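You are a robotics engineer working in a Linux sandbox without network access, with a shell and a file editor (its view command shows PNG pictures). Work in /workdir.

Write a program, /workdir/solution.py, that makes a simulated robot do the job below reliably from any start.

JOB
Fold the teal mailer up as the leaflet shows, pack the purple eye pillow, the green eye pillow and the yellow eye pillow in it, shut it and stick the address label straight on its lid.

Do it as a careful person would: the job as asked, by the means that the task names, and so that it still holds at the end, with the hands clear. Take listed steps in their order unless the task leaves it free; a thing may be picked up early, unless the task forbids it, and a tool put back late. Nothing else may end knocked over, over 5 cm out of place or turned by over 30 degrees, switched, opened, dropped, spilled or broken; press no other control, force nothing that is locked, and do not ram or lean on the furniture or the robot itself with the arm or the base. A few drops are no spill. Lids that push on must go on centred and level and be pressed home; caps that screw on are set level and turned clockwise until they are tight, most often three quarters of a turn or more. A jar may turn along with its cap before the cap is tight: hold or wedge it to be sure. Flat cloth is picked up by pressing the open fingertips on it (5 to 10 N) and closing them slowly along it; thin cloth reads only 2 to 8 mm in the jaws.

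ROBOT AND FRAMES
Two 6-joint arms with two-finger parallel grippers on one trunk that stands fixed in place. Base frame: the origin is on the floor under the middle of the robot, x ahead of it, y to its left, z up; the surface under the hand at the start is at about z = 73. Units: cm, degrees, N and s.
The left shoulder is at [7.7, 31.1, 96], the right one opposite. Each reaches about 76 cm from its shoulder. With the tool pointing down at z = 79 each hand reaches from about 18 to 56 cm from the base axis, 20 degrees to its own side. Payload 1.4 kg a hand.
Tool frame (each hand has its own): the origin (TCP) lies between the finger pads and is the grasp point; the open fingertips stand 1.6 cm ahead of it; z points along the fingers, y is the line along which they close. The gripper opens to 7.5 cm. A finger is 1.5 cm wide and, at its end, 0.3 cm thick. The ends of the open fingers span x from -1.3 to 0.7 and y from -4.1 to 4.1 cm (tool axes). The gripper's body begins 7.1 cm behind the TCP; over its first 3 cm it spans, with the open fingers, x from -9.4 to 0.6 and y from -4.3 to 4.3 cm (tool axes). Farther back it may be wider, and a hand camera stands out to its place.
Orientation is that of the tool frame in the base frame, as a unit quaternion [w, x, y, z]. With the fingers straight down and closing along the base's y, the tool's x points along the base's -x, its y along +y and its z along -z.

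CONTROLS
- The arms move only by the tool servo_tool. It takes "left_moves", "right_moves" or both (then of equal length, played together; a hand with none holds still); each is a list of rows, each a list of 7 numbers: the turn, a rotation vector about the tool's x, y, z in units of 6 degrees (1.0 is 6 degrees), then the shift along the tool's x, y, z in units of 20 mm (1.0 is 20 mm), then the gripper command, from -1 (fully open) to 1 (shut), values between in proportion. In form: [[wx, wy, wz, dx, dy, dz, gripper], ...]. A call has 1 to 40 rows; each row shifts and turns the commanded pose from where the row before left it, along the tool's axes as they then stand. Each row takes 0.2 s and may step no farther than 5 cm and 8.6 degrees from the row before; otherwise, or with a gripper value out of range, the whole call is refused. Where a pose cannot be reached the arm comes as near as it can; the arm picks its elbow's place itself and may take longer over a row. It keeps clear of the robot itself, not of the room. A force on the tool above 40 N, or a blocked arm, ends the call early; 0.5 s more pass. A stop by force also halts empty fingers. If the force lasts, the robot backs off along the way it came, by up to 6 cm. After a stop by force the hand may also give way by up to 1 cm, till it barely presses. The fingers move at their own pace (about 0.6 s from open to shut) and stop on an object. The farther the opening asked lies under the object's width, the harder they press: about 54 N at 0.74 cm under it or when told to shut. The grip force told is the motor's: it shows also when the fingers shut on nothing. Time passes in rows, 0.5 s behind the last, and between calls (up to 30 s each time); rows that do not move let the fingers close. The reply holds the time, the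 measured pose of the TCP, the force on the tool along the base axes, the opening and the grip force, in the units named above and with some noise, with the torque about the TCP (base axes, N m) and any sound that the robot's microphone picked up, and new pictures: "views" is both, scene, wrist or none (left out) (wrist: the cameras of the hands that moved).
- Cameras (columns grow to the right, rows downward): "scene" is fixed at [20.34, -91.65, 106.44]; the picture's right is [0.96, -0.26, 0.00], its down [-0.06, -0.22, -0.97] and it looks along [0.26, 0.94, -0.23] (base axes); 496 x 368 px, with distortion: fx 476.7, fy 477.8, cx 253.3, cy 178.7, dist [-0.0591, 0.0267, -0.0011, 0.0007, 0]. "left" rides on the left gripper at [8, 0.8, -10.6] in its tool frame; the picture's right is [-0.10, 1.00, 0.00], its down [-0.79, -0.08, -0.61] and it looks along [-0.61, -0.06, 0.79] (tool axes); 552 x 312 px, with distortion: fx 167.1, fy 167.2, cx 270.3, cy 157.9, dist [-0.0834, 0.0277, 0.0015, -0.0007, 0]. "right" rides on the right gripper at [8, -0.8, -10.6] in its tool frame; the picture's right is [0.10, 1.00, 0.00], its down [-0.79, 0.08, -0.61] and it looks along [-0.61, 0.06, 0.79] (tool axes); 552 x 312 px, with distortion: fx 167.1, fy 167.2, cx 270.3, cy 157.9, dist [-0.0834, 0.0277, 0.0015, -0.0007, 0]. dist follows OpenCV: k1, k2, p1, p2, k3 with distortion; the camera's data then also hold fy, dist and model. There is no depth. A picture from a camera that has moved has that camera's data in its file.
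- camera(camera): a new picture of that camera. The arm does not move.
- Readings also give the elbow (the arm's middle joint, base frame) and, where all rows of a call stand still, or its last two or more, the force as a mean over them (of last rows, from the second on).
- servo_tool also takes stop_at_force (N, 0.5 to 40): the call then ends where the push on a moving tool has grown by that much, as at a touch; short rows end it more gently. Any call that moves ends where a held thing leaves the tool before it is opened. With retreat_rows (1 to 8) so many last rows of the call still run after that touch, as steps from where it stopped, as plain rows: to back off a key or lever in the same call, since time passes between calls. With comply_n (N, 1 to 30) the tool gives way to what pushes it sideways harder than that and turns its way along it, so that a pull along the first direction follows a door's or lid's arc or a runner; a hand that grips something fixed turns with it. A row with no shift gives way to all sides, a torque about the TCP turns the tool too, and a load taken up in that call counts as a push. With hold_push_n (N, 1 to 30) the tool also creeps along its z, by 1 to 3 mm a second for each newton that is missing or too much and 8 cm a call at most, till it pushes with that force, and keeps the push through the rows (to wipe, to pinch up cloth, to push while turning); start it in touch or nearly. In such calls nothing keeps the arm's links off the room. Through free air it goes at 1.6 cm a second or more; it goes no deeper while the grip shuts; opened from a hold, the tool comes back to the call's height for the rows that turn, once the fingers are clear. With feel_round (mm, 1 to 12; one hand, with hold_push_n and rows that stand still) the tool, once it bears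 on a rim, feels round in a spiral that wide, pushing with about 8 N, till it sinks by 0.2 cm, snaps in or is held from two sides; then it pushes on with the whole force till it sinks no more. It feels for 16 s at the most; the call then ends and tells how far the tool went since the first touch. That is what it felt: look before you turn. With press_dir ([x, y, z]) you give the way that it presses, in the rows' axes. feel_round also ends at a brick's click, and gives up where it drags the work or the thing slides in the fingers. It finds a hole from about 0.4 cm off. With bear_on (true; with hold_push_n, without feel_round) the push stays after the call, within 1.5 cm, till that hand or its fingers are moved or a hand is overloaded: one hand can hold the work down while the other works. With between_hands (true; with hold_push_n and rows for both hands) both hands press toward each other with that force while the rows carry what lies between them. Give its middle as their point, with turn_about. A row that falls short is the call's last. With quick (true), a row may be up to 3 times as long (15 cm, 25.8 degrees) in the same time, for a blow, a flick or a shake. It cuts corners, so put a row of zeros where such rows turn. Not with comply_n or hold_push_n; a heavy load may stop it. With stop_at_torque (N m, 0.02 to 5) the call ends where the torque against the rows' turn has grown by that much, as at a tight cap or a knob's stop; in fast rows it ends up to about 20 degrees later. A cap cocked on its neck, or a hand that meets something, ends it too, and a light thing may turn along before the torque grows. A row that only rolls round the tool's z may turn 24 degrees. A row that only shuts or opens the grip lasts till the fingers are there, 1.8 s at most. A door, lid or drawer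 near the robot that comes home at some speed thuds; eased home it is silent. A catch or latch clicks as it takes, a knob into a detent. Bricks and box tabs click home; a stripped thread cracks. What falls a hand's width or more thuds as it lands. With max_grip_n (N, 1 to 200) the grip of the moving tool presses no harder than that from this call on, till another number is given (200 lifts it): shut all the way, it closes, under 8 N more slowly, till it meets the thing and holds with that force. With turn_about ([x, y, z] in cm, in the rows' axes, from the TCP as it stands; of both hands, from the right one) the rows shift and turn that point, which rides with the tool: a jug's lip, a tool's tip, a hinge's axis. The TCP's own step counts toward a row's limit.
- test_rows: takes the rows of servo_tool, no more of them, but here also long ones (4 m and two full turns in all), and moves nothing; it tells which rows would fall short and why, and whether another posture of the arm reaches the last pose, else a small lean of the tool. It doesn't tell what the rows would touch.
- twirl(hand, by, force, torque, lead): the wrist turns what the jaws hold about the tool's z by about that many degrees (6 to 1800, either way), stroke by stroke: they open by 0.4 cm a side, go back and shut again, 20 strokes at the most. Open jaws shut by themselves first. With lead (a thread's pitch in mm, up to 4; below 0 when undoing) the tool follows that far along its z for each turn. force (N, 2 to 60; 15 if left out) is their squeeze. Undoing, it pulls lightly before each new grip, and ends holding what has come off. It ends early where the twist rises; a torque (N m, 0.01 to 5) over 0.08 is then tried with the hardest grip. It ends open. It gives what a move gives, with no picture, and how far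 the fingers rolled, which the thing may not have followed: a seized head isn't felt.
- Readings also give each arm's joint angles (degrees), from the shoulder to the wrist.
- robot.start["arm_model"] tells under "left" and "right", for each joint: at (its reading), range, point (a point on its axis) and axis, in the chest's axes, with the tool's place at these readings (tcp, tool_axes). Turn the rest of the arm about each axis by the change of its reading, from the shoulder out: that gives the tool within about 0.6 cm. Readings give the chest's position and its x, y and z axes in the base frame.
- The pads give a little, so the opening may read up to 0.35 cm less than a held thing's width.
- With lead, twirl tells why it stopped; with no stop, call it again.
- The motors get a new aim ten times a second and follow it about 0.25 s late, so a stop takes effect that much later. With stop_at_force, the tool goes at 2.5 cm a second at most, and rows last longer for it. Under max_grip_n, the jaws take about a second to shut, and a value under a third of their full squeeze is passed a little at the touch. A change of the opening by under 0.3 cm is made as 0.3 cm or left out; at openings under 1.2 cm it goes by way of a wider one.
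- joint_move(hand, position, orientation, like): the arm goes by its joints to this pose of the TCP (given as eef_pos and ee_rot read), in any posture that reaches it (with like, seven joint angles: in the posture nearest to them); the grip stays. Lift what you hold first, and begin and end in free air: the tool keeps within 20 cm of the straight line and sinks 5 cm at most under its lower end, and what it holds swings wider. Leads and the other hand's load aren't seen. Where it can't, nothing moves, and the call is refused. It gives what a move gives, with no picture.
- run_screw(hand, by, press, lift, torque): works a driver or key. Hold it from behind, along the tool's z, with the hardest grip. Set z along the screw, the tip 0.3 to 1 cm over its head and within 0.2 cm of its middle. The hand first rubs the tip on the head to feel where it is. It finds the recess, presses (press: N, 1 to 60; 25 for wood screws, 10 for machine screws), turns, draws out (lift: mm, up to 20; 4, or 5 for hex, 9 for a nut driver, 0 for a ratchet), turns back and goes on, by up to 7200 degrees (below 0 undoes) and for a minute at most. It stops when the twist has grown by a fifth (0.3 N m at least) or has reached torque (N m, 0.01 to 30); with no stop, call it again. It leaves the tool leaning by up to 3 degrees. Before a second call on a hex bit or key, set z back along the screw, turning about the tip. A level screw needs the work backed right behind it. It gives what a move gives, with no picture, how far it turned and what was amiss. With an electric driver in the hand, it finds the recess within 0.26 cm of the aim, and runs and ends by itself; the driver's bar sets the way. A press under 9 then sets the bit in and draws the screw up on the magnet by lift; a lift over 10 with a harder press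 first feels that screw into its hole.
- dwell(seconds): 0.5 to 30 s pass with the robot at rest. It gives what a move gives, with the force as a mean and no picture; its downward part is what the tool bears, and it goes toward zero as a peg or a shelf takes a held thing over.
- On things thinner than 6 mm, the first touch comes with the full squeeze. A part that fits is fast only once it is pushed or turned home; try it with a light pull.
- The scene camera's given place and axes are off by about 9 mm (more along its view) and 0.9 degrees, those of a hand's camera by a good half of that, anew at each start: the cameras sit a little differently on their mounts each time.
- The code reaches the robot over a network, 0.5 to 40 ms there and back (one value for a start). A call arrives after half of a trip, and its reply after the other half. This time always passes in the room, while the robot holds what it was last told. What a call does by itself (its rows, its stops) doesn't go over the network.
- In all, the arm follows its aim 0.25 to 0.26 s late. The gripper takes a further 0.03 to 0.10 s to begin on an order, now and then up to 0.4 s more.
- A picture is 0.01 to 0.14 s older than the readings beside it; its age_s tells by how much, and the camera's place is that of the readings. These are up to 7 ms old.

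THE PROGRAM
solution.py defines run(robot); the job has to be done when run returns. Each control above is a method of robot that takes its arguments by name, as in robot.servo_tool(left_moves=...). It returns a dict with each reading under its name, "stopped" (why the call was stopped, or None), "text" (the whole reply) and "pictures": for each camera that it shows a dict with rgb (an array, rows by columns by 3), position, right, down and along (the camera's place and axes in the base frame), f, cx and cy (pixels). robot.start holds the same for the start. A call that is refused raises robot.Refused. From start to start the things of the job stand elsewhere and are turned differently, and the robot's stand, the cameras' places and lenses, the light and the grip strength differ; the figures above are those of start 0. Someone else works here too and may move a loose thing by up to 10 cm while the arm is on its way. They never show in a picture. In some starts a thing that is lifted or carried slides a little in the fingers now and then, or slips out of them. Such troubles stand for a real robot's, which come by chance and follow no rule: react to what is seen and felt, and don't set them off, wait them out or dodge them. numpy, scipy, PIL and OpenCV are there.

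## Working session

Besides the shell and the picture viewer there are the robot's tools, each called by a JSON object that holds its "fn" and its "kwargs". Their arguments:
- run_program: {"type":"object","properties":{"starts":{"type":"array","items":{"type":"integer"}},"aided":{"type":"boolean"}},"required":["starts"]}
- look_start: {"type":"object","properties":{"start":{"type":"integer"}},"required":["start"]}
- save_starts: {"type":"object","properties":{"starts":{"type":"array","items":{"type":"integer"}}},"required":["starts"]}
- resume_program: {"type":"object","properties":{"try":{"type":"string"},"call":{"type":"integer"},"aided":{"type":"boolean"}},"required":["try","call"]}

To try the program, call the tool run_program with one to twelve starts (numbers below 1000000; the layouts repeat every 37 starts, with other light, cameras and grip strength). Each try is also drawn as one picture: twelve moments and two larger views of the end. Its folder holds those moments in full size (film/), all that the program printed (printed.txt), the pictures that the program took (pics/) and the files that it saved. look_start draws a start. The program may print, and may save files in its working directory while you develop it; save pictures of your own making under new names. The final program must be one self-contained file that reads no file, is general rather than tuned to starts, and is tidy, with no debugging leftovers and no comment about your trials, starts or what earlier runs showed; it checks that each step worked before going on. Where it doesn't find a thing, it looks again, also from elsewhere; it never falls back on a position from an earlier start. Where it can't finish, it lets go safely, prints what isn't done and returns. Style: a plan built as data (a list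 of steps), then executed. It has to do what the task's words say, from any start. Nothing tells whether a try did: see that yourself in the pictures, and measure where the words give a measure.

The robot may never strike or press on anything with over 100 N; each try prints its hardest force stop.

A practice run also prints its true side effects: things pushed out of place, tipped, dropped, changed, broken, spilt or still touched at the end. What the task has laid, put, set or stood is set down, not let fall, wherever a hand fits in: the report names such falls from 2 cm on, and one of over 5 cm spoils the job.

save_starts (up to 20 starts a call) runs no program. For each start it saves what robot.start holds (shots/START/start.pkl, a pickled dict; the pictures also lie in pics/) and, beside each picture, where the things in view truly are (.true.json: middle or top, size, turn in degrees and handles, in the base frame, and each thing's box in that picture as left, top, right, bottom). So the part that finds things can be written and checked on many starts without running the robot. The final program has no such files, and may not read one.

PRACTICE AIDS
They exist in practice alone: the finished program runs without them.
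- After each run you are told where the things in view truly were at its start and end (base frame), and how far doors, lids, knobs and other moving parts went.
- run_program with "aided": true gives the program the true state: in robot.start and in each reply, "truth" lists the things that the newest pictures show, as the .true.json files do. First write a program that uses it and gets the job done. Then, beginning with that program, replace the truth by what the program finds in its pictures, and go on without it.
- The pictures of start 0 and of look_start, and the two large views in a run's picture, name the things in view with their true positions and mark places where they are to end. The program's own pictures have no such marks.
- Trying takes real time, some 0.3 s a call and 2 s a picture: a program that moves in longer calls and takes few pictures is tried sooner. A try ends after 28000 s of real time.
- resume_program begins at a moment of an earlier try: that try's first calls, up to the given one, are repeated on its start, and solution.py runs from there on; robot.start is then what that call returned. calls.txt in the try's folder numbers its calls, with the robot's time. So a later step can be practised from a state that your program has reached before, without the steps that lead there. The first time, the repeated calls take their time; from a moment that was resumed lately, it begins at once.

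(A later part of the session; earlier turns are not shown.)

```bash
cd /workdir; ls; cat kin.py; cat lib.py
```

```text
__pycache__
ba.py
cal.py
cam.py
fit.py
fitk.py
kin.py
last.sh
lib.py
mock.py
mont.py
pics
poses.pkl
runs
shots
solution.py
start0
tab.py
tab2.py
v
import numpy as np, pickle
from scipy.spatial.transform import Rotation as Rot
def rv(v): return Rot.from_rotvec(np.asarray(v,float)).as_matrix()
def rot(axis,deg):
    a=np.asarray(axis,float); return rv(a/np.linalg.norm(a)*np.radians(deg))
def unit(v): v=np.asarray(v,float); return v/np.linalg.norm(v)
def frame(z,x=None,y=None):
    z=unit(z)
    if x is not None:
        x=np.asarray(x,float); x=unit(x-z*(x@z)); y=np.cross(z,x)
    else:
        y=np.asarray(y,float); y=unit(y-z*(y@z)); x=np.cross(y,z)
    return np.column_stack([x,y,z])
class Arm:
    def __init__(s,start,side):
        m=start['arm_model'][side]; k=[0,1,3,4,5,6]
        s.at=np.array(m['at'])[k]; s.ax=np.array([unit(m['axis'][i]) for i in k]); s.pt=np.array(m['point'])[k]+start['chest position']
        s.rng=np.array(m['range'])[k]; s.tcp=np.array(m['tcp'])+start['chest position']
        s.R0=Rot.from_matrix(np.array(m['tool_axes']).T).as_matrix()
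    def fk(s,q,full=False):
        R=np.eye(3);t=np.zeros(3);P=[];A=[]
        for i in range(6):
            P.append(R@s.pt[i]+t);A.append(R@s.ax[i])
            r=rv(s.ax[i]*np.radians(q[i]-s.at[i])); t=t+R@(s.pt[i]-r@s.pt[i]); R=R@r
        if full: return R@s.tcp+t,R@s.R0,np.array(P),np.array(A)
        return R@s.tcp+t,R@s.R0
    def jac(s,q):
        p,R,P,A=s.fk(q,True)
        return np.vstack([np.cross(A,p-P).T,A.T])
    def ik(s,p,R,q0=None,it=60):
        q=np.array(s.at if q0 is None else q0,float)
        W=np.array([1,1,1,20,20,20.])
        for _ in range(it):
            pp,RR,P,A=s.fk(q,True)
            e=np.r_[p-pp,Rot.from_matrix(R@RR.T).as_rotvec()]*W
            if np.abs(e).max()<0.01: break
            J=np.vstack([np.cross(A,pp-P).T,A.T])*W[:,None]
            d=np.degrees(np.linalg.solve(J.T@J+1.0*np.eye(6),J.T@e))
            d*=min(1,20/np.abs(d).max())
            q=np.clip(q+d,s.rng[:,0],s.rng[:,1])
        return q,np.linalg.norm(e[:3]),np.degrees(np.linalg.norm(e[3:])/20)
import numpy as np, pickle, time, glob, copy
from kin import *
LOG=None
def log(*a):
    global LOG
    if LOG is None: LOG=open('log.txt','w')
    np.set_printoptions(precision=2,suppress=True,linewidth=200)
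    print(*a,file=LOG,flush=True)
def quat(q): return Rot.from_quat([q[1],q[2],q[3],q[0]]).as_matrix()
def logR(R): return Rot.from_matrix(R).as_rotvec()
EX,EY,EZ=np.eye(3)
TIP=1.6
START0=pickle.load(open('/workdir/shots/0/start.pkl','rb'))
class Bot:
    def __init__(s,robot):
        s.r=robot; s.last=robot.start
        s.arm={h:Arm(START0,h) for h in('left','right')}
        s.cmd={}; s.grip={}; s.truth={}; s.t0=time.time(); s.rec=[]
        for h in s.arm:
            s.sync(h); s.grip[h]=1-2*s.last[h+'_opening']/7.5 if s.last[h+'_opening']>0.7 else 1
            s.grip[h]=float(np.clip(s.grip[h],-1,1))
        s.note(robot.start); s.mem={}; s.hist=[]
        if s.last['clock']>0:
            best=None
            for f in sorted(glob.glob('/workdir/runs/*/hist.pkl'))[::-1]:
                for e in pickle.load(open(f,'rb')):
                    if abs(e['last']['clock']-s.last['clock'])<.35 and all(np.abs(np.array(e['last'][h+'_eef_pos'])-s.last[h+'_eef_pos']).max()<.25 for h in s.arm): best=e
                if best: break
            if best: s.cmd,s.grip,s.mem=best['cmd'],best['grip'],best['mem']
            log('resumed',best is not None)
    def save(s):
        s.hist.append(copy.deepcopy(dict(last={k:v for k,v in s.last.items() if k not in('pictures','text','truth','arm_model')},cmd=s.cmd,grip=s.grip,mem=s.mem)))
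        pickle.dump(s.hist,open('hist.pkl','wb'))
    def note(s,r):
        for t in r.get('truth') or []: s.truth[t['name'].replace('teal mailer ','')]=t
    def pose(s,h): return np.array(s.last[h+'_eef_pos']),quat(s.last[h+'_ee_rot'])
    def q(s,h): return np.array(s.last[h+'_joint angles'])[[0,1,3,4,5,6]]
    def force(s,h): return np.array(s.last[h+'_ft_force'])
    def sync(s,h): s.cmd[h]=s.pose(h)
    def took(s,r):
        s.last=r; s.note(r)
        extra=[l for l in r['text'].split('\n') if l and not l.startswith(('left_','right_','clock','chest','left joints','right joints','stops so far'))]
        if extra or r['stopped']: log('   !!',r['stopped'],extra)
        return r
    def move(s,speed=10,turn=35,hold=0,**kw):
        """left=/right= lists of (p,R,opening); equal length; speed cm/s"""
        way={h:kw.pop(h) for h in('left','right') if h in kw}
        n=len(next(iter(way.values()))); rows={h:[] for h in way}; cur={h:s.cmd[h] for h in way}; g=dict(s.grip)
        for h in way:
            q=s.q(h)
            for p,R,o in way[h]:
                q,e,a=s.arm[h].ik(p,R,q)
                if e>0.3 or a>1.5: log('   UNREACHABLE',h,p,q,e,a); raise RuntimeError('unreachable')
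        for i in range(n):
            k=1
            for h in way:
                p,R,o=way[h][i]; p0,R0=cur[h]
                k=max(k,int(np.ceil(np.linalg.norm(p-p0)/(speed*.2)-1e-6)),int(np.ceil(np.degrees(np.linalg.norm(logR(R0.T@R)))/(turn*.2)-1e-6)))
            for h in way:
                p,R,o=way[h][i]; p0,R0=cur[h]; w=logR(R0.T@R)/k
                if o is not None: g[h]=float(np.clip(1-2*o/7.5,-1,1))
                for j in range(k):
                    Rj=R0@rv(w*j); d=Rj.T@(p-p0)/k
                    rows[h].append([*(np.degrees(w)/6),*(d/2),g[h]])
                cur[h]=(np.array(p,float),R)
        for h in way: rows[h]+=[[0,0,0,0,0,0,g[h]]]*hold
        m=len(next(iter(rows.values())))
        for a in range(0,m,40):
            r=s.took(s.r.servo_tool(**{h+'_moves':[[float(x) for x in w] for w in rows[h][a:a+40]] for h in way},**kw))
            if r['stopped']: break
        s.grip=g
        for h in way:
            s.cmd[h]=cur[h]
            if r['stopped']: s.sync(h)
        s.save()
        return r
    def goto(s,fix=1,**kw):
        r=s.move(**kw)
        for i in range(fix):
            k={}
            for h in('left','right'):
                if h in kw: s.sync(h); k[h]=kw[h][-1:]
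            r=s.move(**k)
        return r
    def look(s,cam):
        r=s.r.camera(camera=cam); s.note(r)
        s.rec.append(dict(cam=cam,pic=r['pictures'][cam],read={k:v for k,v in s.last.items() if k not in('pictures','text','truth','arm_model')},truth=r.get('truth')))
        pickle.dump(s.rec,open('rec.pkl','wb'))
        return r['pictures'][cam]
    def state(s,tag='',cams=('scene',)):
        s.truth={}
        for c in cams: s.look(c)
        m=s.truth.get('teal mailer',{})
        log(f'[{tag}] t={s.last["clock"]} real={time.time()-s.t0:.0f} n={len(s.rec)}',m.get('centre'),m.get('yaw'),m.get('tilt'),{''.join(w[0] for w in k.split())+('' if 'wing' not in k else 'g'):round(v['now']) for k,v in s.truth.items() if 'now' in v and abs(v['now'])>1})
        for h in s.arm:
            log('    ',h,s.pose(h)[0],'lag',s.pose(h)[0]-s.cmd[h][0],'F',s.force(h),'o',s.last[h+'_opening'],'q',s.q(h).round())
def mailer(truth):
    m=truth['teal mailer']; c=np.array([*m['centre'][:2],73.0]); a=m['yaw']+90
    return c,rot(EZ,a)
def tcp(tip,R,y=0.,x=-0.3):
    """TCP that puts the finger end point (x,y,TIP) at tip"""
    return np.asarray(tip,float)-R@np.array([x,y,TIP])
def tipof(b,h,y=0.,x=-0.3,cmd=False):
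    p,R=b.cmd[h] if cmd else b.pose(h); return p+R@np.array([x,y,TIP])
```

```bash
cd /workdir; cat mock.py; cat last.sh; cat cam.py; cat fit.py; cat solution.py; ls runs
```

```text
"""Kinematic dry run of solution.py: reach and clearance only."""
import sys,json,pickle,runpy,os,numpy as np
sys.path.insert(0,'/workdir')
from kin import *
def spheres(arm,q,o,side):
    p,R,P,A=arm.fk(q,True); S=[]
    def T(x,y,z,r,n): S.append((*(p+R@np.array([x,y,z])),r,n))
    for s in(-1,1):
        for z,xm,th in((1.3,-.9,.35),(0,-1.6,.6),(-1.5,-2.6,1.0),(-3,-4,1.4),(-4.5,-5.6,1.9),(-6,-7.6,2.4)):
            r=max(th/2,.3)
            for x in np.linspace(xm+r,.6-r,max(2,int((.6-xm)/1.2))): T(x,s*(o/2+th/2),z,r,0)
    for x in(-7.9,-5.5,-3.3,-.9):
        for y in(-3.3,-1.1,1.1,3.3): T(x,y,-8.6,1.6,1)
    for z in(-12,-14.5,-17,-19): T(-4.4,0,z,3.0,2)
    for x in(0,2,4,6): T(x,0,-11,1.,3)
    T(8.5,.8 if side=='left' else -.8,-11.2,1.8,3)
    S.append((*(P[4]+A[4]*np.sign(A[4]@(P[4]-(p+R@[-4.4,0,-16.6])))*1.5),3.4,4))
    S.append((*P[3],4.,4))
    a=P[2]; d=unit(P[3]-P[2]); n=np.cross(d,A[2]); 
    k=a+d*1.4+n*5.8
    for t in np.linspace(0,1,8): S.append((*(k+(P[3]-k)*t),3.3,5)); S.append((*(P[1]+(P[2]-P[1])*t),3.8,6))
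    return np.array(S)
NAMES=['finger','plate','motor','camera','wrist','forearm','upper']
def clear(a,b):
    D=np.linalg.norm(a[:,None,:3]-b[None,:,:3],axis=2)-a[:,None,3]-b[None,:,3]
    i,j=np.unravel_index(D.argmin(),D.shape); return D[i,j],NAMES[int(a[i,4])],NAMES[int(b[j,4])]
class Mock:
    class Refused(Exception): pass
    def __init__(s,n,last=None):
        s.start=pickle.load(open(f'/workdir/shots/{n}/start.pkl','rb'))
        s.arm={h:Arm(s.start,h) for h in('left','right')}
        if last: s.start.update(last)
        s.start['truth']=sum([json.load(open(f'/workdir/shots/{n}/pics/000_{c}.true.json'))['things'] for c in('scene','left','right')],[])
        s.q={h:np.array(s.start[h+'_joint angles'])[[0,1,3,4,5,6]] for h in s.arm}
        s.c={h:s.arm[h].fk(s.q[h]) for h in s.arm}; s.o={h:s.start[h+'_opening'] for h in s.arm}; s.t=0; s.n=0
    def reply(s):
        r=dict(stopped=None,text='',clock=round(s.t,1),truth=s.start['truth'],pictures=s.start['pictures'])
        for h in s.arm:
            p,R=s.arm[h].fk(s.q[h]); x=Rot.from_matrix(R).as_quat(); q=s.q[h]
            r.update({h+'_eef_pos':list(p),h+'_ee_rot':[x[3],*x[:3]],h+'_ft_force':[0,0,0],h+'_opening':s.o[h],h+'_grip_force':0,h+'_joint angles':[q[0],q[1],0,*q[2:]]})
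        return r
    def camera(s,camera): return s.reply()
    def dwell(s,seconds): return s.reply()
    def servo_tool(s,left_moves=None,right_moves=None,**k):
        s.n+=1; mv={h:m for h,m in(('left',left_moves),('right',right_moves)) if m}; worst=(99,);bad={};low=(99,)
        for i in range(len(next(iter(mv.values())))):
            for h,m in mv.items():
                w=np.array(m[i]);p,R=s.c[h]
                assert np.linalg.norm(w[3:6])*2<=5 and np.linalg.norm(w[:3])*6<=8.6
                s.c[h]=(p+R@w[3:6]*2,R@rv(np.radians(w[:3]*6)));s.o[h]=(1-w[6])*3.75
                s.q[h],e,a=s.arm[h].ik(*s.c[h],s.q[h])
                if e>.2 or a>1: bad[h]=(i,s.q[h].round(),round(e,1),round(a,1))
            S={h:spheres(s.arm[h],s.q[h],s.o[h],h) for h in s.arm}
            worst=min(worst,(*clear(S['left'],S['right']),i))
            for h in S:
                x=S[h][S[h][:,4]>0]; j=(x[:,2]-x[:,3]).argmin(); low=min(low,(x[j,2]-x[j,3]-73,h,NAMES[int(x[j,4])],i))
            s.t+=.2
        s.t+=.5
        if bad or worst[0]<1.5 or low[0]<1: print('call',s.n,'reach',bad,'clear',round(worst[0],1),worst[1:],'low',round(low[0],1),low[1:])
        return s.reply()
if __name__=='__main__':
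    os.makedirs('/tmp/mock',exist_ok=True); os.chdir('/tmp/mock')
    last=None
    if len(sys.argv)>2: 
        d='/workdir/runs/'+sys.argv[2]; t=[float(l.split()[1]) for l in open(d+'/calls.txt') if l.split()[0]==sys.argv[3]][0]
        last=min(pickle.load(open(d+'/hist.pkl','rb')),key=lambda e:abs(e['last']['clock']-t))['last']
    m=Mock(int(sys.argv[1]),last)
    try: runpy.run_path('/workdir/solution.py')['run'](m)
    except RuntimeError as e: print(e); os.system('tail -2 log.txt')
    print('dry run:',m.n,'calls',round(m.t),'s')
#!/bin/bash
# show log of the newest run and make a montage of its last N pictures
d=$(ls -d /workdir/runs/*/ | tail -1); echo $d; tail -${2:-60} $d/log.txt | cut -c1-260; tail -1 $d/calls.txt
python3 /workdir/mont.py /workdir/v/a.png ${3:-3} ${4:-1.1} $(ls $d/pics/*.png | tail -${1:-6})
import numpy as np, cv2, json
def KD(c): return np.array([[c['f'],0,c['cx']],[0,c['fy'],c['cy']],[0,0,1.]]),np.array(c['dist'],float)
def CR(c): return np.column_stack([c['right'],c['down'],c['along']])
def ray(c,px):
    K,D=KD(c); n=cv2.undistortPointsIter(np.array(px,float).reshape(-1,1,2),K,D,None,None,(3,50,1e-9)).reshape(-1,2)
    return np.c_[n,np.ones(len(n))]@CR(c).T
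def onplane(c,px,z):
    d=ray(c,px);p=np.array(c['position']); return p+d*((z-p[2])/d[:,2])[:,None]
def proj(c,P,R=None,p=None):
    R=CR(c) if R is None else R; p=np.array(c['position']) if p is None else p
    X=(np.asarray(P,float)-p)@R; x=X[...,0]/X[...,2];y=X[...,1]/X[...,2];r=x*x+y*y;k1,k2,p1,p2,k3=c['dist']
    f=1+r*(k1+r*(k2+r*k3))
    return np.stack([c['f']*(x*f+2*p1*x*y+p2*(r+2*x*x))+c['cx'],c['fy']*(y*f+p1*(r+2*y*y)+2*p2*x*y)+c['cy']],-1)
def ortho(c,x0,x1,y0,y1,z=73.2,s=10,T=None):
    """top view: image up = +x, image left = +y"""
    X,Y=np.meshgrid(np.arange(x1,x0,-1/s),np.arange(y1,y0,-1/s),indexing='ij')
    P=np.stack([X,Y,np.full_like(X,z)],-1)
    if T is not None: P=P@T[1].T+T[0]
    uv=proj(c,P).astype(np.float32); uv[((P-np.array(c['position']))@np.array(c['along']))<1]=-9
    return cv2.remap(c['rgb'],uv[...,0],uv[...,1],cv2.INTER_CUBIC)
import numpy as np,cv2,pickle
from cam import *
from kin import *
HALF=[(-13.1,1.0),(-13.1,10.5),(-12.9,10.55),(-12.9,14),(-11.3,16.5),(-6.85,16.5),None,(-6.65,16.7),(-6.65,18),None,(-6.3,18.1),(-6.3,24.3),(-5,24.3),None,(-2,24.3),(2,24.3),None,(5,24.3),(6.3,24.3),(6.3,18.1),None,(6.65,18),(6.65,16.7),None,(6.85,16.5),(11.3,16.5),(12.9,14),(12.9,12),None,(14.3,12),(16.5,13.9),(19,14.7),(23,14.7),(25.3,10),None,(26,9.5),(30.5,9.4),(32,8),(32,0)]
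def samples(half,step=.5):
    P=[];N=[]
    for a,b in zip(half,half[1:]):
        if a is None or b is None: continue
        a=np.array(a);b=np.array(b);L=np.linalg.norm(b-a)
        if L<.8: continue
        n=max(1,int((L-.5)/step)); d=(b-a)/L
        for t in (np.arange(n)+.5)/n*(L-.5)+.25:
            for s in(1,-1): P.append((a+d*t)*[1,s]);N.append(np.array([-d[1],d[0]])*[1,s])
    return np.array(P),np.array(N)
def teal(rgb):
    f=cv2.GaussianBlur(rgb.astype(np.float32),(0,0),.6); r,g,b=f[...,0],f[...,1],f[...,2]
    return ((g+b)/2-r)/((r+g+b)/3+15),f.mean(2)
def bil(im,uv): return cv2.remap(im,uv[...,0].astype(np.float32),uv[...,1].astype(np.float32),cv2.INTER_LINEAR,borderValue=np.nan)
def measure(c,T,P,N,R,p,rad):
    """P,N 3d in the same frame as camera pose R,p; returns pixel edge points, normals, mask"""
    uv=proj(c,P,R,p); t=proj(c,P+np.cross([0,0,1],N)*.05,R,p)-uv; t/=np.linalg.norm(t,axis=1)[:,None]+1e-9
    n=np.c_[t[:,1],-t[:,0]]; n*=np.sign(((proj(c,P+N*.05,R,p)-uv)*n).sum(1))[:,None]
    X=(P-p)@R; ok=(X[:,2]>3)&(np.hypot(X[:,0],X[:,1])<2.1*X[:,2])
    s=np.arange(-rad-3,rad+3.01,.5); prof=bil(T,uv[:,None]+n[:,None]*s[None,:,None])
    k=6; inner=prof[:,:-2*k]; outer=prof[:,2*k:]
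    good=(inner>.25)&(outer<-.1)
    g=prof[:,k-2:-k-2]-prof[:,k+2:len(s)-k+2]; g=np.where(good&np.isfinite(g),g,0)
    j=(g*(1-.3*np.abs(s[k:-k])/rad)).argmax(1); i=np.arange(len(P)); ok&=g[i,j]>.15
    w=np.arange(-5,6); pr=prof[i[:,None],j[:,None]+k+w]; hi=pr[:,0];lo=pr[:,-1]
    fr=np.clip((pr-lo[:,None])/(hi-lo+1e-6)[:,None],0,1)
    off=s[j+k]+(fr.sum(1)-5.5)*.5
    ok&=np.isfinite(off)
    return uv+n*np.nan_to_num(off)[:,None],n,ok
def fitpose(c,R,p,P2,N2,rads=(25,15,8,4,3)):
    T,_=teal(c['rgb']); N=np.c_[N2,np.zeros(len(N2))]; R0,p0=R,p
    for rad in rads:
        P=np.c_[P2,np.full(len(P2),.25)]
        P[:,2]=np.where(((p-P)*N).sum(1)>0,.1,.25)
        m,n,ok=measure(c,T,P,N,R,p,rad)
        if ok.sum()<12: return R,p,ok.sum(),9
        for it in range(5):
            f=lambda x:((proj(c,P[ok],rv(x[3:])@R,p+x[:3])-m[ok])*n[ok]).sum(1)
            r=f(np.zeros(6)); J=np.column_stack([(f(e*1e-4)-r)/1e-4 for e in np.eye(6)])
            w=1/(1+(r/(rad/6))**2); pri=np.diag([1,1,1,400,400,400.])*.3
            x0=np.r_[p-p0,Rot.from_matrix(R@R0.T).as_rotvec()]
            x=-np.linalg.solve(J.T@(J*w[:,None])+pri,J.T@(w*r)+pri@x0); R=rv(x[3:])@R;p=p+x[:3]
    return R,p,ok.sum(),np.median(np.abs(r))
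if __name__=='__main__':
    np.set_printoptions(precision=2,suppress=True,linewidth=200)
    rec=pickle.load(open('runs/014_start30/rec.pkl','rb'))
    c0,M=np.array([36.7,-.6,73]),rot([0,0,1],2.2); P2,N2=samples(HALF); O=[];out=[]
    for i,e in enumerate(rec):
        c=e['pic']; R0=M.T@Rot.from_matrix(CR(c)).as_matrix(); p0=M.T@(c['position']-c0)
        R,p,n,res=fitpose(c,R0,p0,P2,N2); out.append((R,p,n,res))
        print(i,e['cam'],n,round(res,2),p-p0,np.degrees(Rot.from_matrix(R@R0.T).as_rotvec()),end=' | ' if i%2==0 else '\n')
        if n>60 and res<.8:
            cc=dict(c,position=p,right=R[:,0],down=R[:,1],along=R[:,2]); im=ortho(cc,-15,34,-26,26,.25,20).astype(np.float32)
            X,Y=np.meshgrid(np.arange(34,-15,-.05),np.arange(26,-26,-.05),indexing='ij'); d=np.sqrt((X-p[0])**2+(Y-p[1])**2+p[2]**2)
            ok=(im.max(2)-im.min(2)>25)*1.; ok=cv2.erode(cv2.morphologyEx(ok,cv2.MORPH_CLOSE,np.ones((15,15))),np.ones((15,15)))
            w=ok*(p[2]/d**2)**4; O.append((im*w[...,None],w))
    im=sum(o[0] for o in O)/(sum(o[1] for o in O)[...,None]+1e-30); im=im.astype(np.uint8)
    cv2.imwrite('v/mosaic.png',im[...,::-1]); pickle.dump(out,open('poses.pkl','wb'))
    for a in HALF:
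        if a:
            for s in(1,-1): cv2.circle(im,(int((26-s*a[1])*20),int((34-a[0])*20)),2,(255,0,0),-1)
    cv2.imwrite('v/b.png',im[...,::-1])
import sys; sys.path.insert(0,'/workdir')
from lib import *
def ori(yaw,fwd=0,side=0):
    """yaw about z; fwd: fingers point ahead; side: fingers point to the left"""
    return rot(EZ,yaw)@rot(EX,side)@rot(EY,-fwd)@np.diag([-1.,1,-1])
def run(robot):
    b=Bot(robot); c,M=mailer(b.truth)
    for h,s in(('right',-1),('left',1)):
        o='left' if s<0 else 'right'
        b.move(**{o:[(np.array([25,-s*40,95.]),ori(0),7.5)]},speed=20)
        for x,y,z,yaw,f,sd in [(30,0,92,0,0,0),(38,0,86,0,0,0),(45,6,82,-20,0,0),(33,14,80,0,-15,0),(35,8,80,-90,0,0),(35,-2,78,-60,25,0),(38,-6,82,-45,45,0),(32,12,79,60,0,0),(30,8,78,0,0,-35),(30,14,78,0,0,35),(48,12,80,-30,30,-20),(28,4,77,-90,0,25),(28,4,77,-90,0,-25),(45,22,79,-90,30,0)]:
            p=np.array([x,s*y,z]); R=ori(s*yaw,f,s*sd)
            q,e,a=b.arm[h].ik(p,R,b.q(h))
            if e>.1 or a>.5: log('skip',h,p,q); continue
            b.goto(**{h:[(p,R,7.5)]},speed=15,fix=0,hold=1); b.look(h); b.sync(h)
        b.move(**{h:[(np.array([28,s*15,92.]),ori(0),7.5)]},speed=20)
    b.move(left=[(np.array([25,40,95.]),ori(0),7.5)],speed=20)
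    for p,R in (([52,-6,92],ori(0,20)),([56,-4,97],ori(0,40)),([58,-14,88],ori(0,25)),([42,-28,92],ori(0,0)),([40,-30,86],ori(-20,0)),([38,-24,82],ori(-25,30))):
        b.goto(right=[(np.array(p,float),R,7.5)],fix=0,hold=1); b.look('right')
    log(b.truth.get('label feeder'),b.truth.get('address label'))
003_start0
004_start0
005_start0
006_start0
007_start0
008_start30
009_start30
010_start30
011_start30
012_start6
013_start6
014_start30
```

View /workdir/start0/pics/000_scene.png

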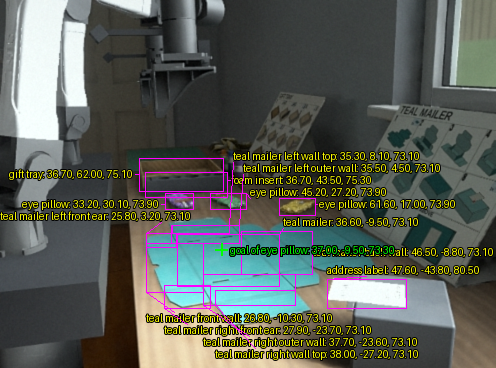

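View /workdir/v/mosaic.png

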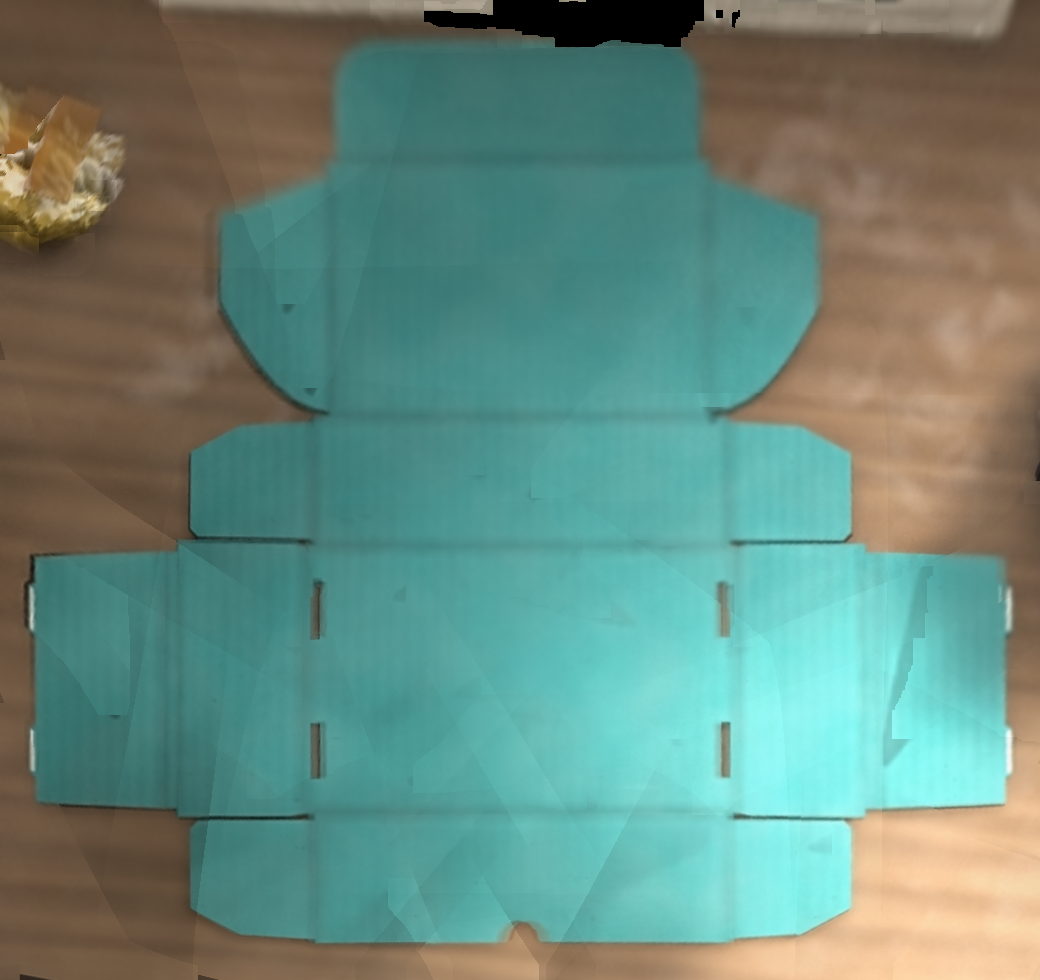

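```bash
cd /workdir; cat shots/30/pics/000_scene.true.json | python3 -c "
import json,sys
d=json.load(sys.stdin)
for t in d['things']: print({k:v for k,v in t.items() if k!='box'})
print([k for k in d])
"; cat runs/011_start30/log.txt | cut -c1-220; ls runs/014_start30/pics | tail -8
```

```text
{'name': 'teal mailer', 'centre': [36.7, -0.6, 73.1], 'size': [21.6, 13.3, 0.3], 'yaw': -88.0, 'tilt': 0, 'foot_top_z': [73.0, 73.3]}
{'name': 'eye pillow', 'centre': [27.8, 32.5, 73.9], 'size': [5.4, 11.8, 1.8], 'yaw': 168.0, 'tilt': 0, 'foot_top_z': [73.0, 74.8]}
{'name': 'teal mailer inside', 'top': [37.1, -0.6, 73.3], 'size': [17.2, 10.6], 'yaw': -88.0}
{'name': 'eye pillow', 'centre': [40.8, 34.3, 73.9], 'size': [5.4, 11.8, 1.8], 'yaw': -74.0, 'tilt': 0, 'foot_top_z': [73.0, 74.8]}
{'name': 'eye pillow', 'centre': [60.6, 27.5, 73.9], 'size': [5.4, 11.8, 1.8], 'yaw': 162.0, 'tilt': 0, 'foot_top_z': [73.0, 74.8]}
{'name': 'address label', 'centre': [46.6, -32.0, 80.5], 'size': [6.0, 9.0, 0.0], 'yaw': -115.0, 'tilt': 0, 'foot_top_z': [80.4, 80.6]}
{'name': 'foam insert', 'centre': [36.7, 53.5, 75.3], 'size': [5.6, 23.4, 4.6], 'yaw': -89.0, 'tilt': 0, 'foot_top_z': [73.0, 77.6]}
{'name': 'teal mailer front wall', 'centre': [26.8, -1.0, 73.1], 'moves': 'turns', 'axis': [-0.04, 1.0, 0.0], 'pivot': [30.0, -0.9, 73.1], 'now': 0.0, 'shut_open': [90.0, 0.0]}
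{'name': 'teal mailer right front ear', 'centre': [27.5, -14.5, 73.1], 'handles': [[28.0, -16.9, 73.1]], 'moves': 'turns', 'axis': [-1.0, -0.04, 0.0], 'pivot': [27.2, -11.5, 73.1], 'now': -0.0, 'shut_open': [90.0, 0.0]}
{'name': 'gift tray', 'centre': [36.7, 72.0, 75.1], 'size': [25.3, 24.6, 4.2], 'yaw': -90.0, 'tilt': 0, 'foot_top_z': [73.0, 77.2]}
{'name': 'teal mailer right outer wall', 'centre': [37.3, -14.7, 73.1], 'moves': 'turns', 'axis': [-1.0, -0.04, 0.0], 'pivot': [37.2, -11.4, 73.1], 'now': 0.0, 'shut_open': [90.0, 0.0]}
{'name': 'teal mailer left front ear', 'centre': [26.3, 12.4, 73.1], 'handles': [[26.6, 14.9, 73.1]], 'moves': 'turns', 'axis': [1.0, 0.04, 0.0], 'pivot': [26.3, 9.4, 73.1], 'now': -0.0, 'shut_open': [90.0, 0.0]}
{'name': 'teal mailer right wall top', 'centre': [37.4, -18.3, 73.1], 'moves': 'turns', 'axis': [-1.0, -0.04, 0.0], 'pivot': [37.4, -17.9, 73.1], 'now': 0.0, 'shut_open': [90.0, 0.0]}
{'name': 'teal mailer left outer wall', 'centre': [36.1, 13.5, 73.1], 'moves': 'turns', 'axis': [1.0, 0.04, 0.0], 'pivot': [36.2, 10.2, 73.1], 'now': 0.0, 'shut_open': [90.0, 0.0]}
{'name': 'teal mailer back wall', 'centre': [46.6, -0.2, 73.1], 'moves': 'turns', 'axis': [0.04, -1.0, 0.0], 'pivot': [43.3, -0.3, 73.1], 'now': -0.0, 'shut_open': [90.0, 0.0]}
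{'name': 'teal mailer right inner wall', 'centre': [37.6, -21.8, 73.1], 'handles': [[37.7, -24.2, 73.1]], 'moves': 'turns', 'axis': [-1.0, -0.04, 0.0], 'pivot': [37.5, -18.6, 73.1], 'now': 0.0, 'shut_open': [90.0, 0.0]}
['time_s', 'things']
[drag] t=11.5 real=9 n=1 [34.5, -1.3, 73.1] -87.0 0 {}
     left [35.82 -0.11 75.47] lag [ 3.18 -1.06  1.59] F [ 3.3 -0.5  5.1] o 3.98 q [ 47.  41. 102.  20.  84. -40.]
     right [ 27.13 -15.67  92.45] lag [ 0.03 -0.04  0.  ] F [0.3 0.1 0.4] o 7.5 q [ 30.   6. 111.  63.  90.  29.]
[pin] t=12.6 real=11 n=2 [34.5, -1.3, 73.1] -87.0 0 {}
     left [35.84 -0.09 75.28] lag [ 2.7  -1.05  3.3 ] F [ 0.   3.4 15.3] o 3.98 q [ 47.  42. 102.  21.  84. -41.]
     right [ 27.13 -15.67  92.45] lag [ 0.03 -0.04  0.  ] F [0.  0.2 0.9] o 7.5 q [ 30.   6. 111.  63.  90.  29.]
   !! None ['right hand out of reach, approached as far as the arm can: row 5 (row 5: the arm would meet the other arm; short by 0.7 cm and 6.0 degrees)']
   !! None ['right hand out of reach, approached as far as the arm can: row 1 (row 1: the arm would meet the other arm; short by 1.5 cm and 7.0 degrees)']
   !! None ['right hand out of reach, approached as far as the arm can: row 1 (row 1: the arm would meet the other arm; short by 0.7 cm and 2.0 degrees)']
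[-9.93 -8.17 15.25] [0.6 0.  0.1]
[under] t=15.6 real=15 n=4 [34.5, -1.3, 73.1] -87.0 0 {}
     left [35.84 -0.09 75.28] lag [ 2.7  -1.05  3.3 ] F [-1.2  2.5 14.7] o 3.98 q [ 47.  42. 102.  21.  84. -41.]
     right [ 26.25 -13.38  90.15] lag [ 0.69 -5.3  15.62] F [0.6 0.  0.1] o 7.5 q [ 41.   7. 115.  55.  96.  14.]
080_right.json
080_right.png
083_right.json
083_right.png
085_right.json
085_right.png
087_right.json
087_right.png
```

```bash
cd /workdir; cat cal.py; cat fitk.py | head -60; cat runs/010_start30/log.txt | cut -c1-220 | tail -50
```

```text
import numpy as np,pickle,sys
from fit import *
from lib import START0,quat
from scipy.optimize import least_squares
np.set_printoptions(precision=2,suppress=True,linewidth=200)
H=[(-13.12,1.0),(-13.12,10.4),None,(-12.92,10.7),(-12.78,14.1),(-11.3,16.5),(-7.3,16.5),None,(-6.43,18.1),(-6.18,24.27),(-4.9,24.27),None,(-2.2,24.27),(2.2,24.27),None,(4.9,24.27),(6.18,24.27),(6.43,18.1),None,(7.3,16.53),(11.3,16.53),(12.78,14.1),(12.86,12.2),None,(14.3,11.88),(16.5,13.82),(18.7,15.04),(23.3,15.04),(25.13,9.9),None,(26.2,9.3),(30.3,9.1),(31.28,8.67),(31.88,7.6),(31.88,0)]
P2,N2=samples(H); N=np.c_[N2,np.zeros(len(N2))]
rec=pickle.load(open('runs/014_start30/rec.pkl','rb')); poses=pickle.load(open('poses.pkl','rb'))
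c0,M=np.array([36.7,-.6,73]),rot([0,0,1],2.2)
def grav(a,q):
    p,R,P,A=a.fk(q,True); tau=np.zeros(6)
    for k,pt,m in((1,(P[1]+P[2])/2,1.2),(2,(P[2]+P[3])/2+[0,0,0],1.0),(3,P[4],.45),(4,P[5],.4),(5,p+R@[-3.5,0,-9],.7)):
        for j in range(k+1): tau[j]+=A[j]@np.cross((pt-P[j])/100,[0,0,-9.81*m])
    return tau
for h in('right','left'):
    a=Arm(START0,h); obs=[]; prev=None
    for i,e in enumerate(rec):
        if e['cam']!=h: continue
        c=e['pic'];R,p,n,res=fitpose(c,*poses[i][:2],P2,N2,(4,3))
        P=np.c_[P2,np.full(len(P2),.25)]; P[:,2]=np.where(((p-P)*N).sum(1)>0,.1,.25)
        m,nn,ok=measure(c,teal(c['rgb'])[0],P,N,R,p,3)
        r=e['read']; q=np.array(r[h+'_joint angles'])[[0,1,3,4,5,6]]; pt,Rt=np.array(r[h+'_eef_pos']),quat(r[h+'_ee_rot'])
        Rc=Rot.from_matrix(CR(c)).as_matrix()
        sg=np.sign(q-prev) if prev is not None else np.zeros(6); prev=q
        obs.append(dict(c=c,P=P[ok]@M.T+c0,m=m[ok],n=nn[ok],q=q,pt=pt,Rt=Rt,mp=Rt.T@(c['position']-pt),mR=Rt.T@Rc,g=grav(a,q),sg=sg,R=M@R,p=M@p+c0))
    def cam(o,x):
        dq=x[:6]+x[12:18]*o['g']+x[24:30]*np.tanh(o['g']/.1)+x[30:36]*o['sg']+x[36:42]*(o['q']-a.at)/57
        p0,R0=a.fk(o['q']);p1,R1=a.fk(o['q']+dq); D=R1@R0.T; pt=p1+D@(o['pt']-p0);Rt=D@o['Rt']
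        B=rv(np.radians(x[21:24])); pt=a.pt[0]+x[18:21]+B@(pt-a.pt[0]);Rt=B@Rt
        return Rt@rv(np.radians(x[9:12]))@o['mR'],pt+Rt@(o['mp']+x[6:9]),pt,Rt
    for name,use in(('off+mount',range(12)),('+flex',range(18)),('+base',list(range(12))+list(range(18,24))),('+play',list(range(12))+list(range(24,30))),('+dir',list(range(12))+list(range(30,36))),('+scale',list(range(12))+list(range(36,42))),('all',range(42))):
        use=list(use); sig=np.r_[[3]*6,[.4]*3,[.5]*3,[.3]*3,[1]*3,[.5]*3,[1]*3,[.5]*12,[1]*6]
        def full(y): x=np.zeros(42);x[use]=y;return x
        def f(y):
            x=full(y);out=[]
            for o in obs:
                R,p,_,_=cam(o,x); r=((proj(o['c'],o['P'],R,p)-o['m'])*o['n']).sum(1); out.append(r)
            return np.r_[np.concatenate(out),y/sig[use]*.7]
        s=least_squares(f,np.zeros(len(use)),loss='soft_l1',f_scale=.5,max_nfev=15); x=full(s.x)
        E=[]
        for o in obs:
            R,p,pt,Rt=cam(o,x); E.append(np.r_[o['p']+o['R']@R.T@(pt-p)-pt,np.degrees(Rot.from_matrix(o['R']@R.T).as_rotvec())])
        print(h,name,'med px',np.median(np.abs(s.fun)).round(2),'tcp err',np.median(np.abs(E),0),s.x)
import glob,pickle,numpy as np
from lib import *
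np.set_printoptions(precision=2,suppress=True,linewidth=200)
D=[]
for f in sorted(glob.glob('runs/*/hist.pkl')):
    if '012' in f or '011' in f: continue
    for e in pickle.load(open(f,'rb')):
        for h in('left','right'):
            a=Arm(START0,h); r=e['last']; q=np.array(r[h+'_joint angles'])[[0,1,3,4,5,6]]
            p,R=np.array(r[h+'_eef_pos']),quat(r[h+'_ee_rot'])
            q1,_,_=a.ik(p,R,q); qc,_,_=a.ik(*e['cmd'][h],q)
            J=a.jac(q); tau=J.T@np.r_[np.array(r[h+'_ft_force'])/100,r[h+'_torque']]
            D.append((qc-q1,-tau,q1-q))
dq=np.array([d[0] for d in D]);tau=np.array([d[1] for d in D])
print(len(D),np.abs([d[2] for d in D]).max(0))
for j in range(6):
    A=np.c_[np.radians(dq[:,j]),np.ones(len(dq))]; k=np.linalg.lstsq(A,tau[:,j],rcond=None)[0]
    print(j,k,np.std(A@k-tau[:,j]).round(3),'range',dq[:,j].min().round(1),dq[:,j].max().round(1),tau[:,j].min().round(2),tau[:,j].max().round(2))
resumed True
-10.5 [-12.51  -3.24   0.32] [-6.4 -0.6  5. ]
-10 [-12.46  -3.27   0.3 ] [-6.8 -0.8  5.3]
-9.5 [-12.27  -3.36   0.29] [-4.5 -2.1  1.6]
-9 [-12.08  -3.49   0.25] [-6.9  0.5  4.3]
[r push] t=19.4 real=8 n=1 [37.1, -0.8, 73.2] -87.0 0 {}
     left [41.58 -1.84 75.04] lag [ 0.34 -0.08  3.56] F [-3.2  2.7 13.2] o 2.53 q [ 42.  56.  74.  39.  80. -44.]
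     right [28.   -4.59 75.73] lag [-2.8  -0.48 -0.56] F [-6.9  0.5  4.3] o 7.5 q [ 59.  34. 117.  21. 102. -35.]
-9 1 [-11.99  -3.52   0.32] [-3.9  0.5 -0.3]
-9 1.5 [-11.84  -3.65   0.37] [-3.6 -0.5 -1.6]
-9 2 [-11.79  -3.65   0.74] [-3.4  0.9 -1.5]
-9 2.5 [-11.75  -3.66   1.22] [-2.9 -0.4 -2. ]
[r lift] t=22.2 real=14 n=2 [37.4, -0.9, 73.2] -87.0 1 {'fw': 6}
     left [41.77 -1.96 75.05] lag [ 0.53 -0.2   3.57] F [-2.5  2.8 15.5] o 2.53 q [ 42.  56.  74.  39.  80. -44.]
     right [28.32 -4.76 76.72] lag [-2.48 -0.65 -1.57] F [-2.9 -0.4 -2. ] o 7.5 q [ 59.  33. 117.  23. 103. -35.]
[-9.68 -3.02  3.1 ] [0.2 0.  0. ]
[r lift] t=23.2 real=17 n=4 [37.4, -0.9, 73.1] -87.0 0 {}
     left [41.77 -1.96 75.05] lag [ 0.53 -0.2   3.57] F [-2.6  2.5 13.2] o 2.53 q [ 42.  56.  74.  39.  80. -44.]
     right [30.17 -4.13 78.83] lag [-0.63 -0.02 -0.46] F [0.2 0.  0. ] o 7.5 q [ 58.  30. 116.  23. 106. -35.]
```

```bash
cd /workdir; python3 - <<'E'
import pickle,cv2,numpy as np
rec=pickle.load(open('runs/014_start30/rec.pkl','rb'))
ims=[cv2.resize(rec[i]['pic']['rgb'],None,fx=1.7,fy=1.7,interpolation=cv2.INTER_CUBIC) for i in (1,4,16,18)]
cv2.imwrite('v/a.png',np.vstack([np.hstack(ims[:2]),np.hstack(ims[2:])])[...,::-1])
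print([(i,e['cam']) for i,e in enumerate(rec)])
E
```

```text
[(0, 'right'), (1, 'right'), (2, 'right'), (3, 'right'), (4, 'right'), (5, 'right'), (6, 'right'), (7, 'right'), (8, 'right'), (9, 'right'), (10, 'right'), (11, 'right'), (12, 'right'), (13, 'right'), (14, 'left'), (15, 'left'), (16, 'left'), (17, 'left'), (18, 'left'), (19, 'left'), (20, 'left'), (21, 'left'), (22, 'left'), (23, 'left'), (24, 'left'), (25, 'left'), (26, 'left'), (27, 'left'), (28, 'right'), (29, 'right'), (30, 'right'), (31, 'right'), (32, 'right'), (33, 'right')]
```

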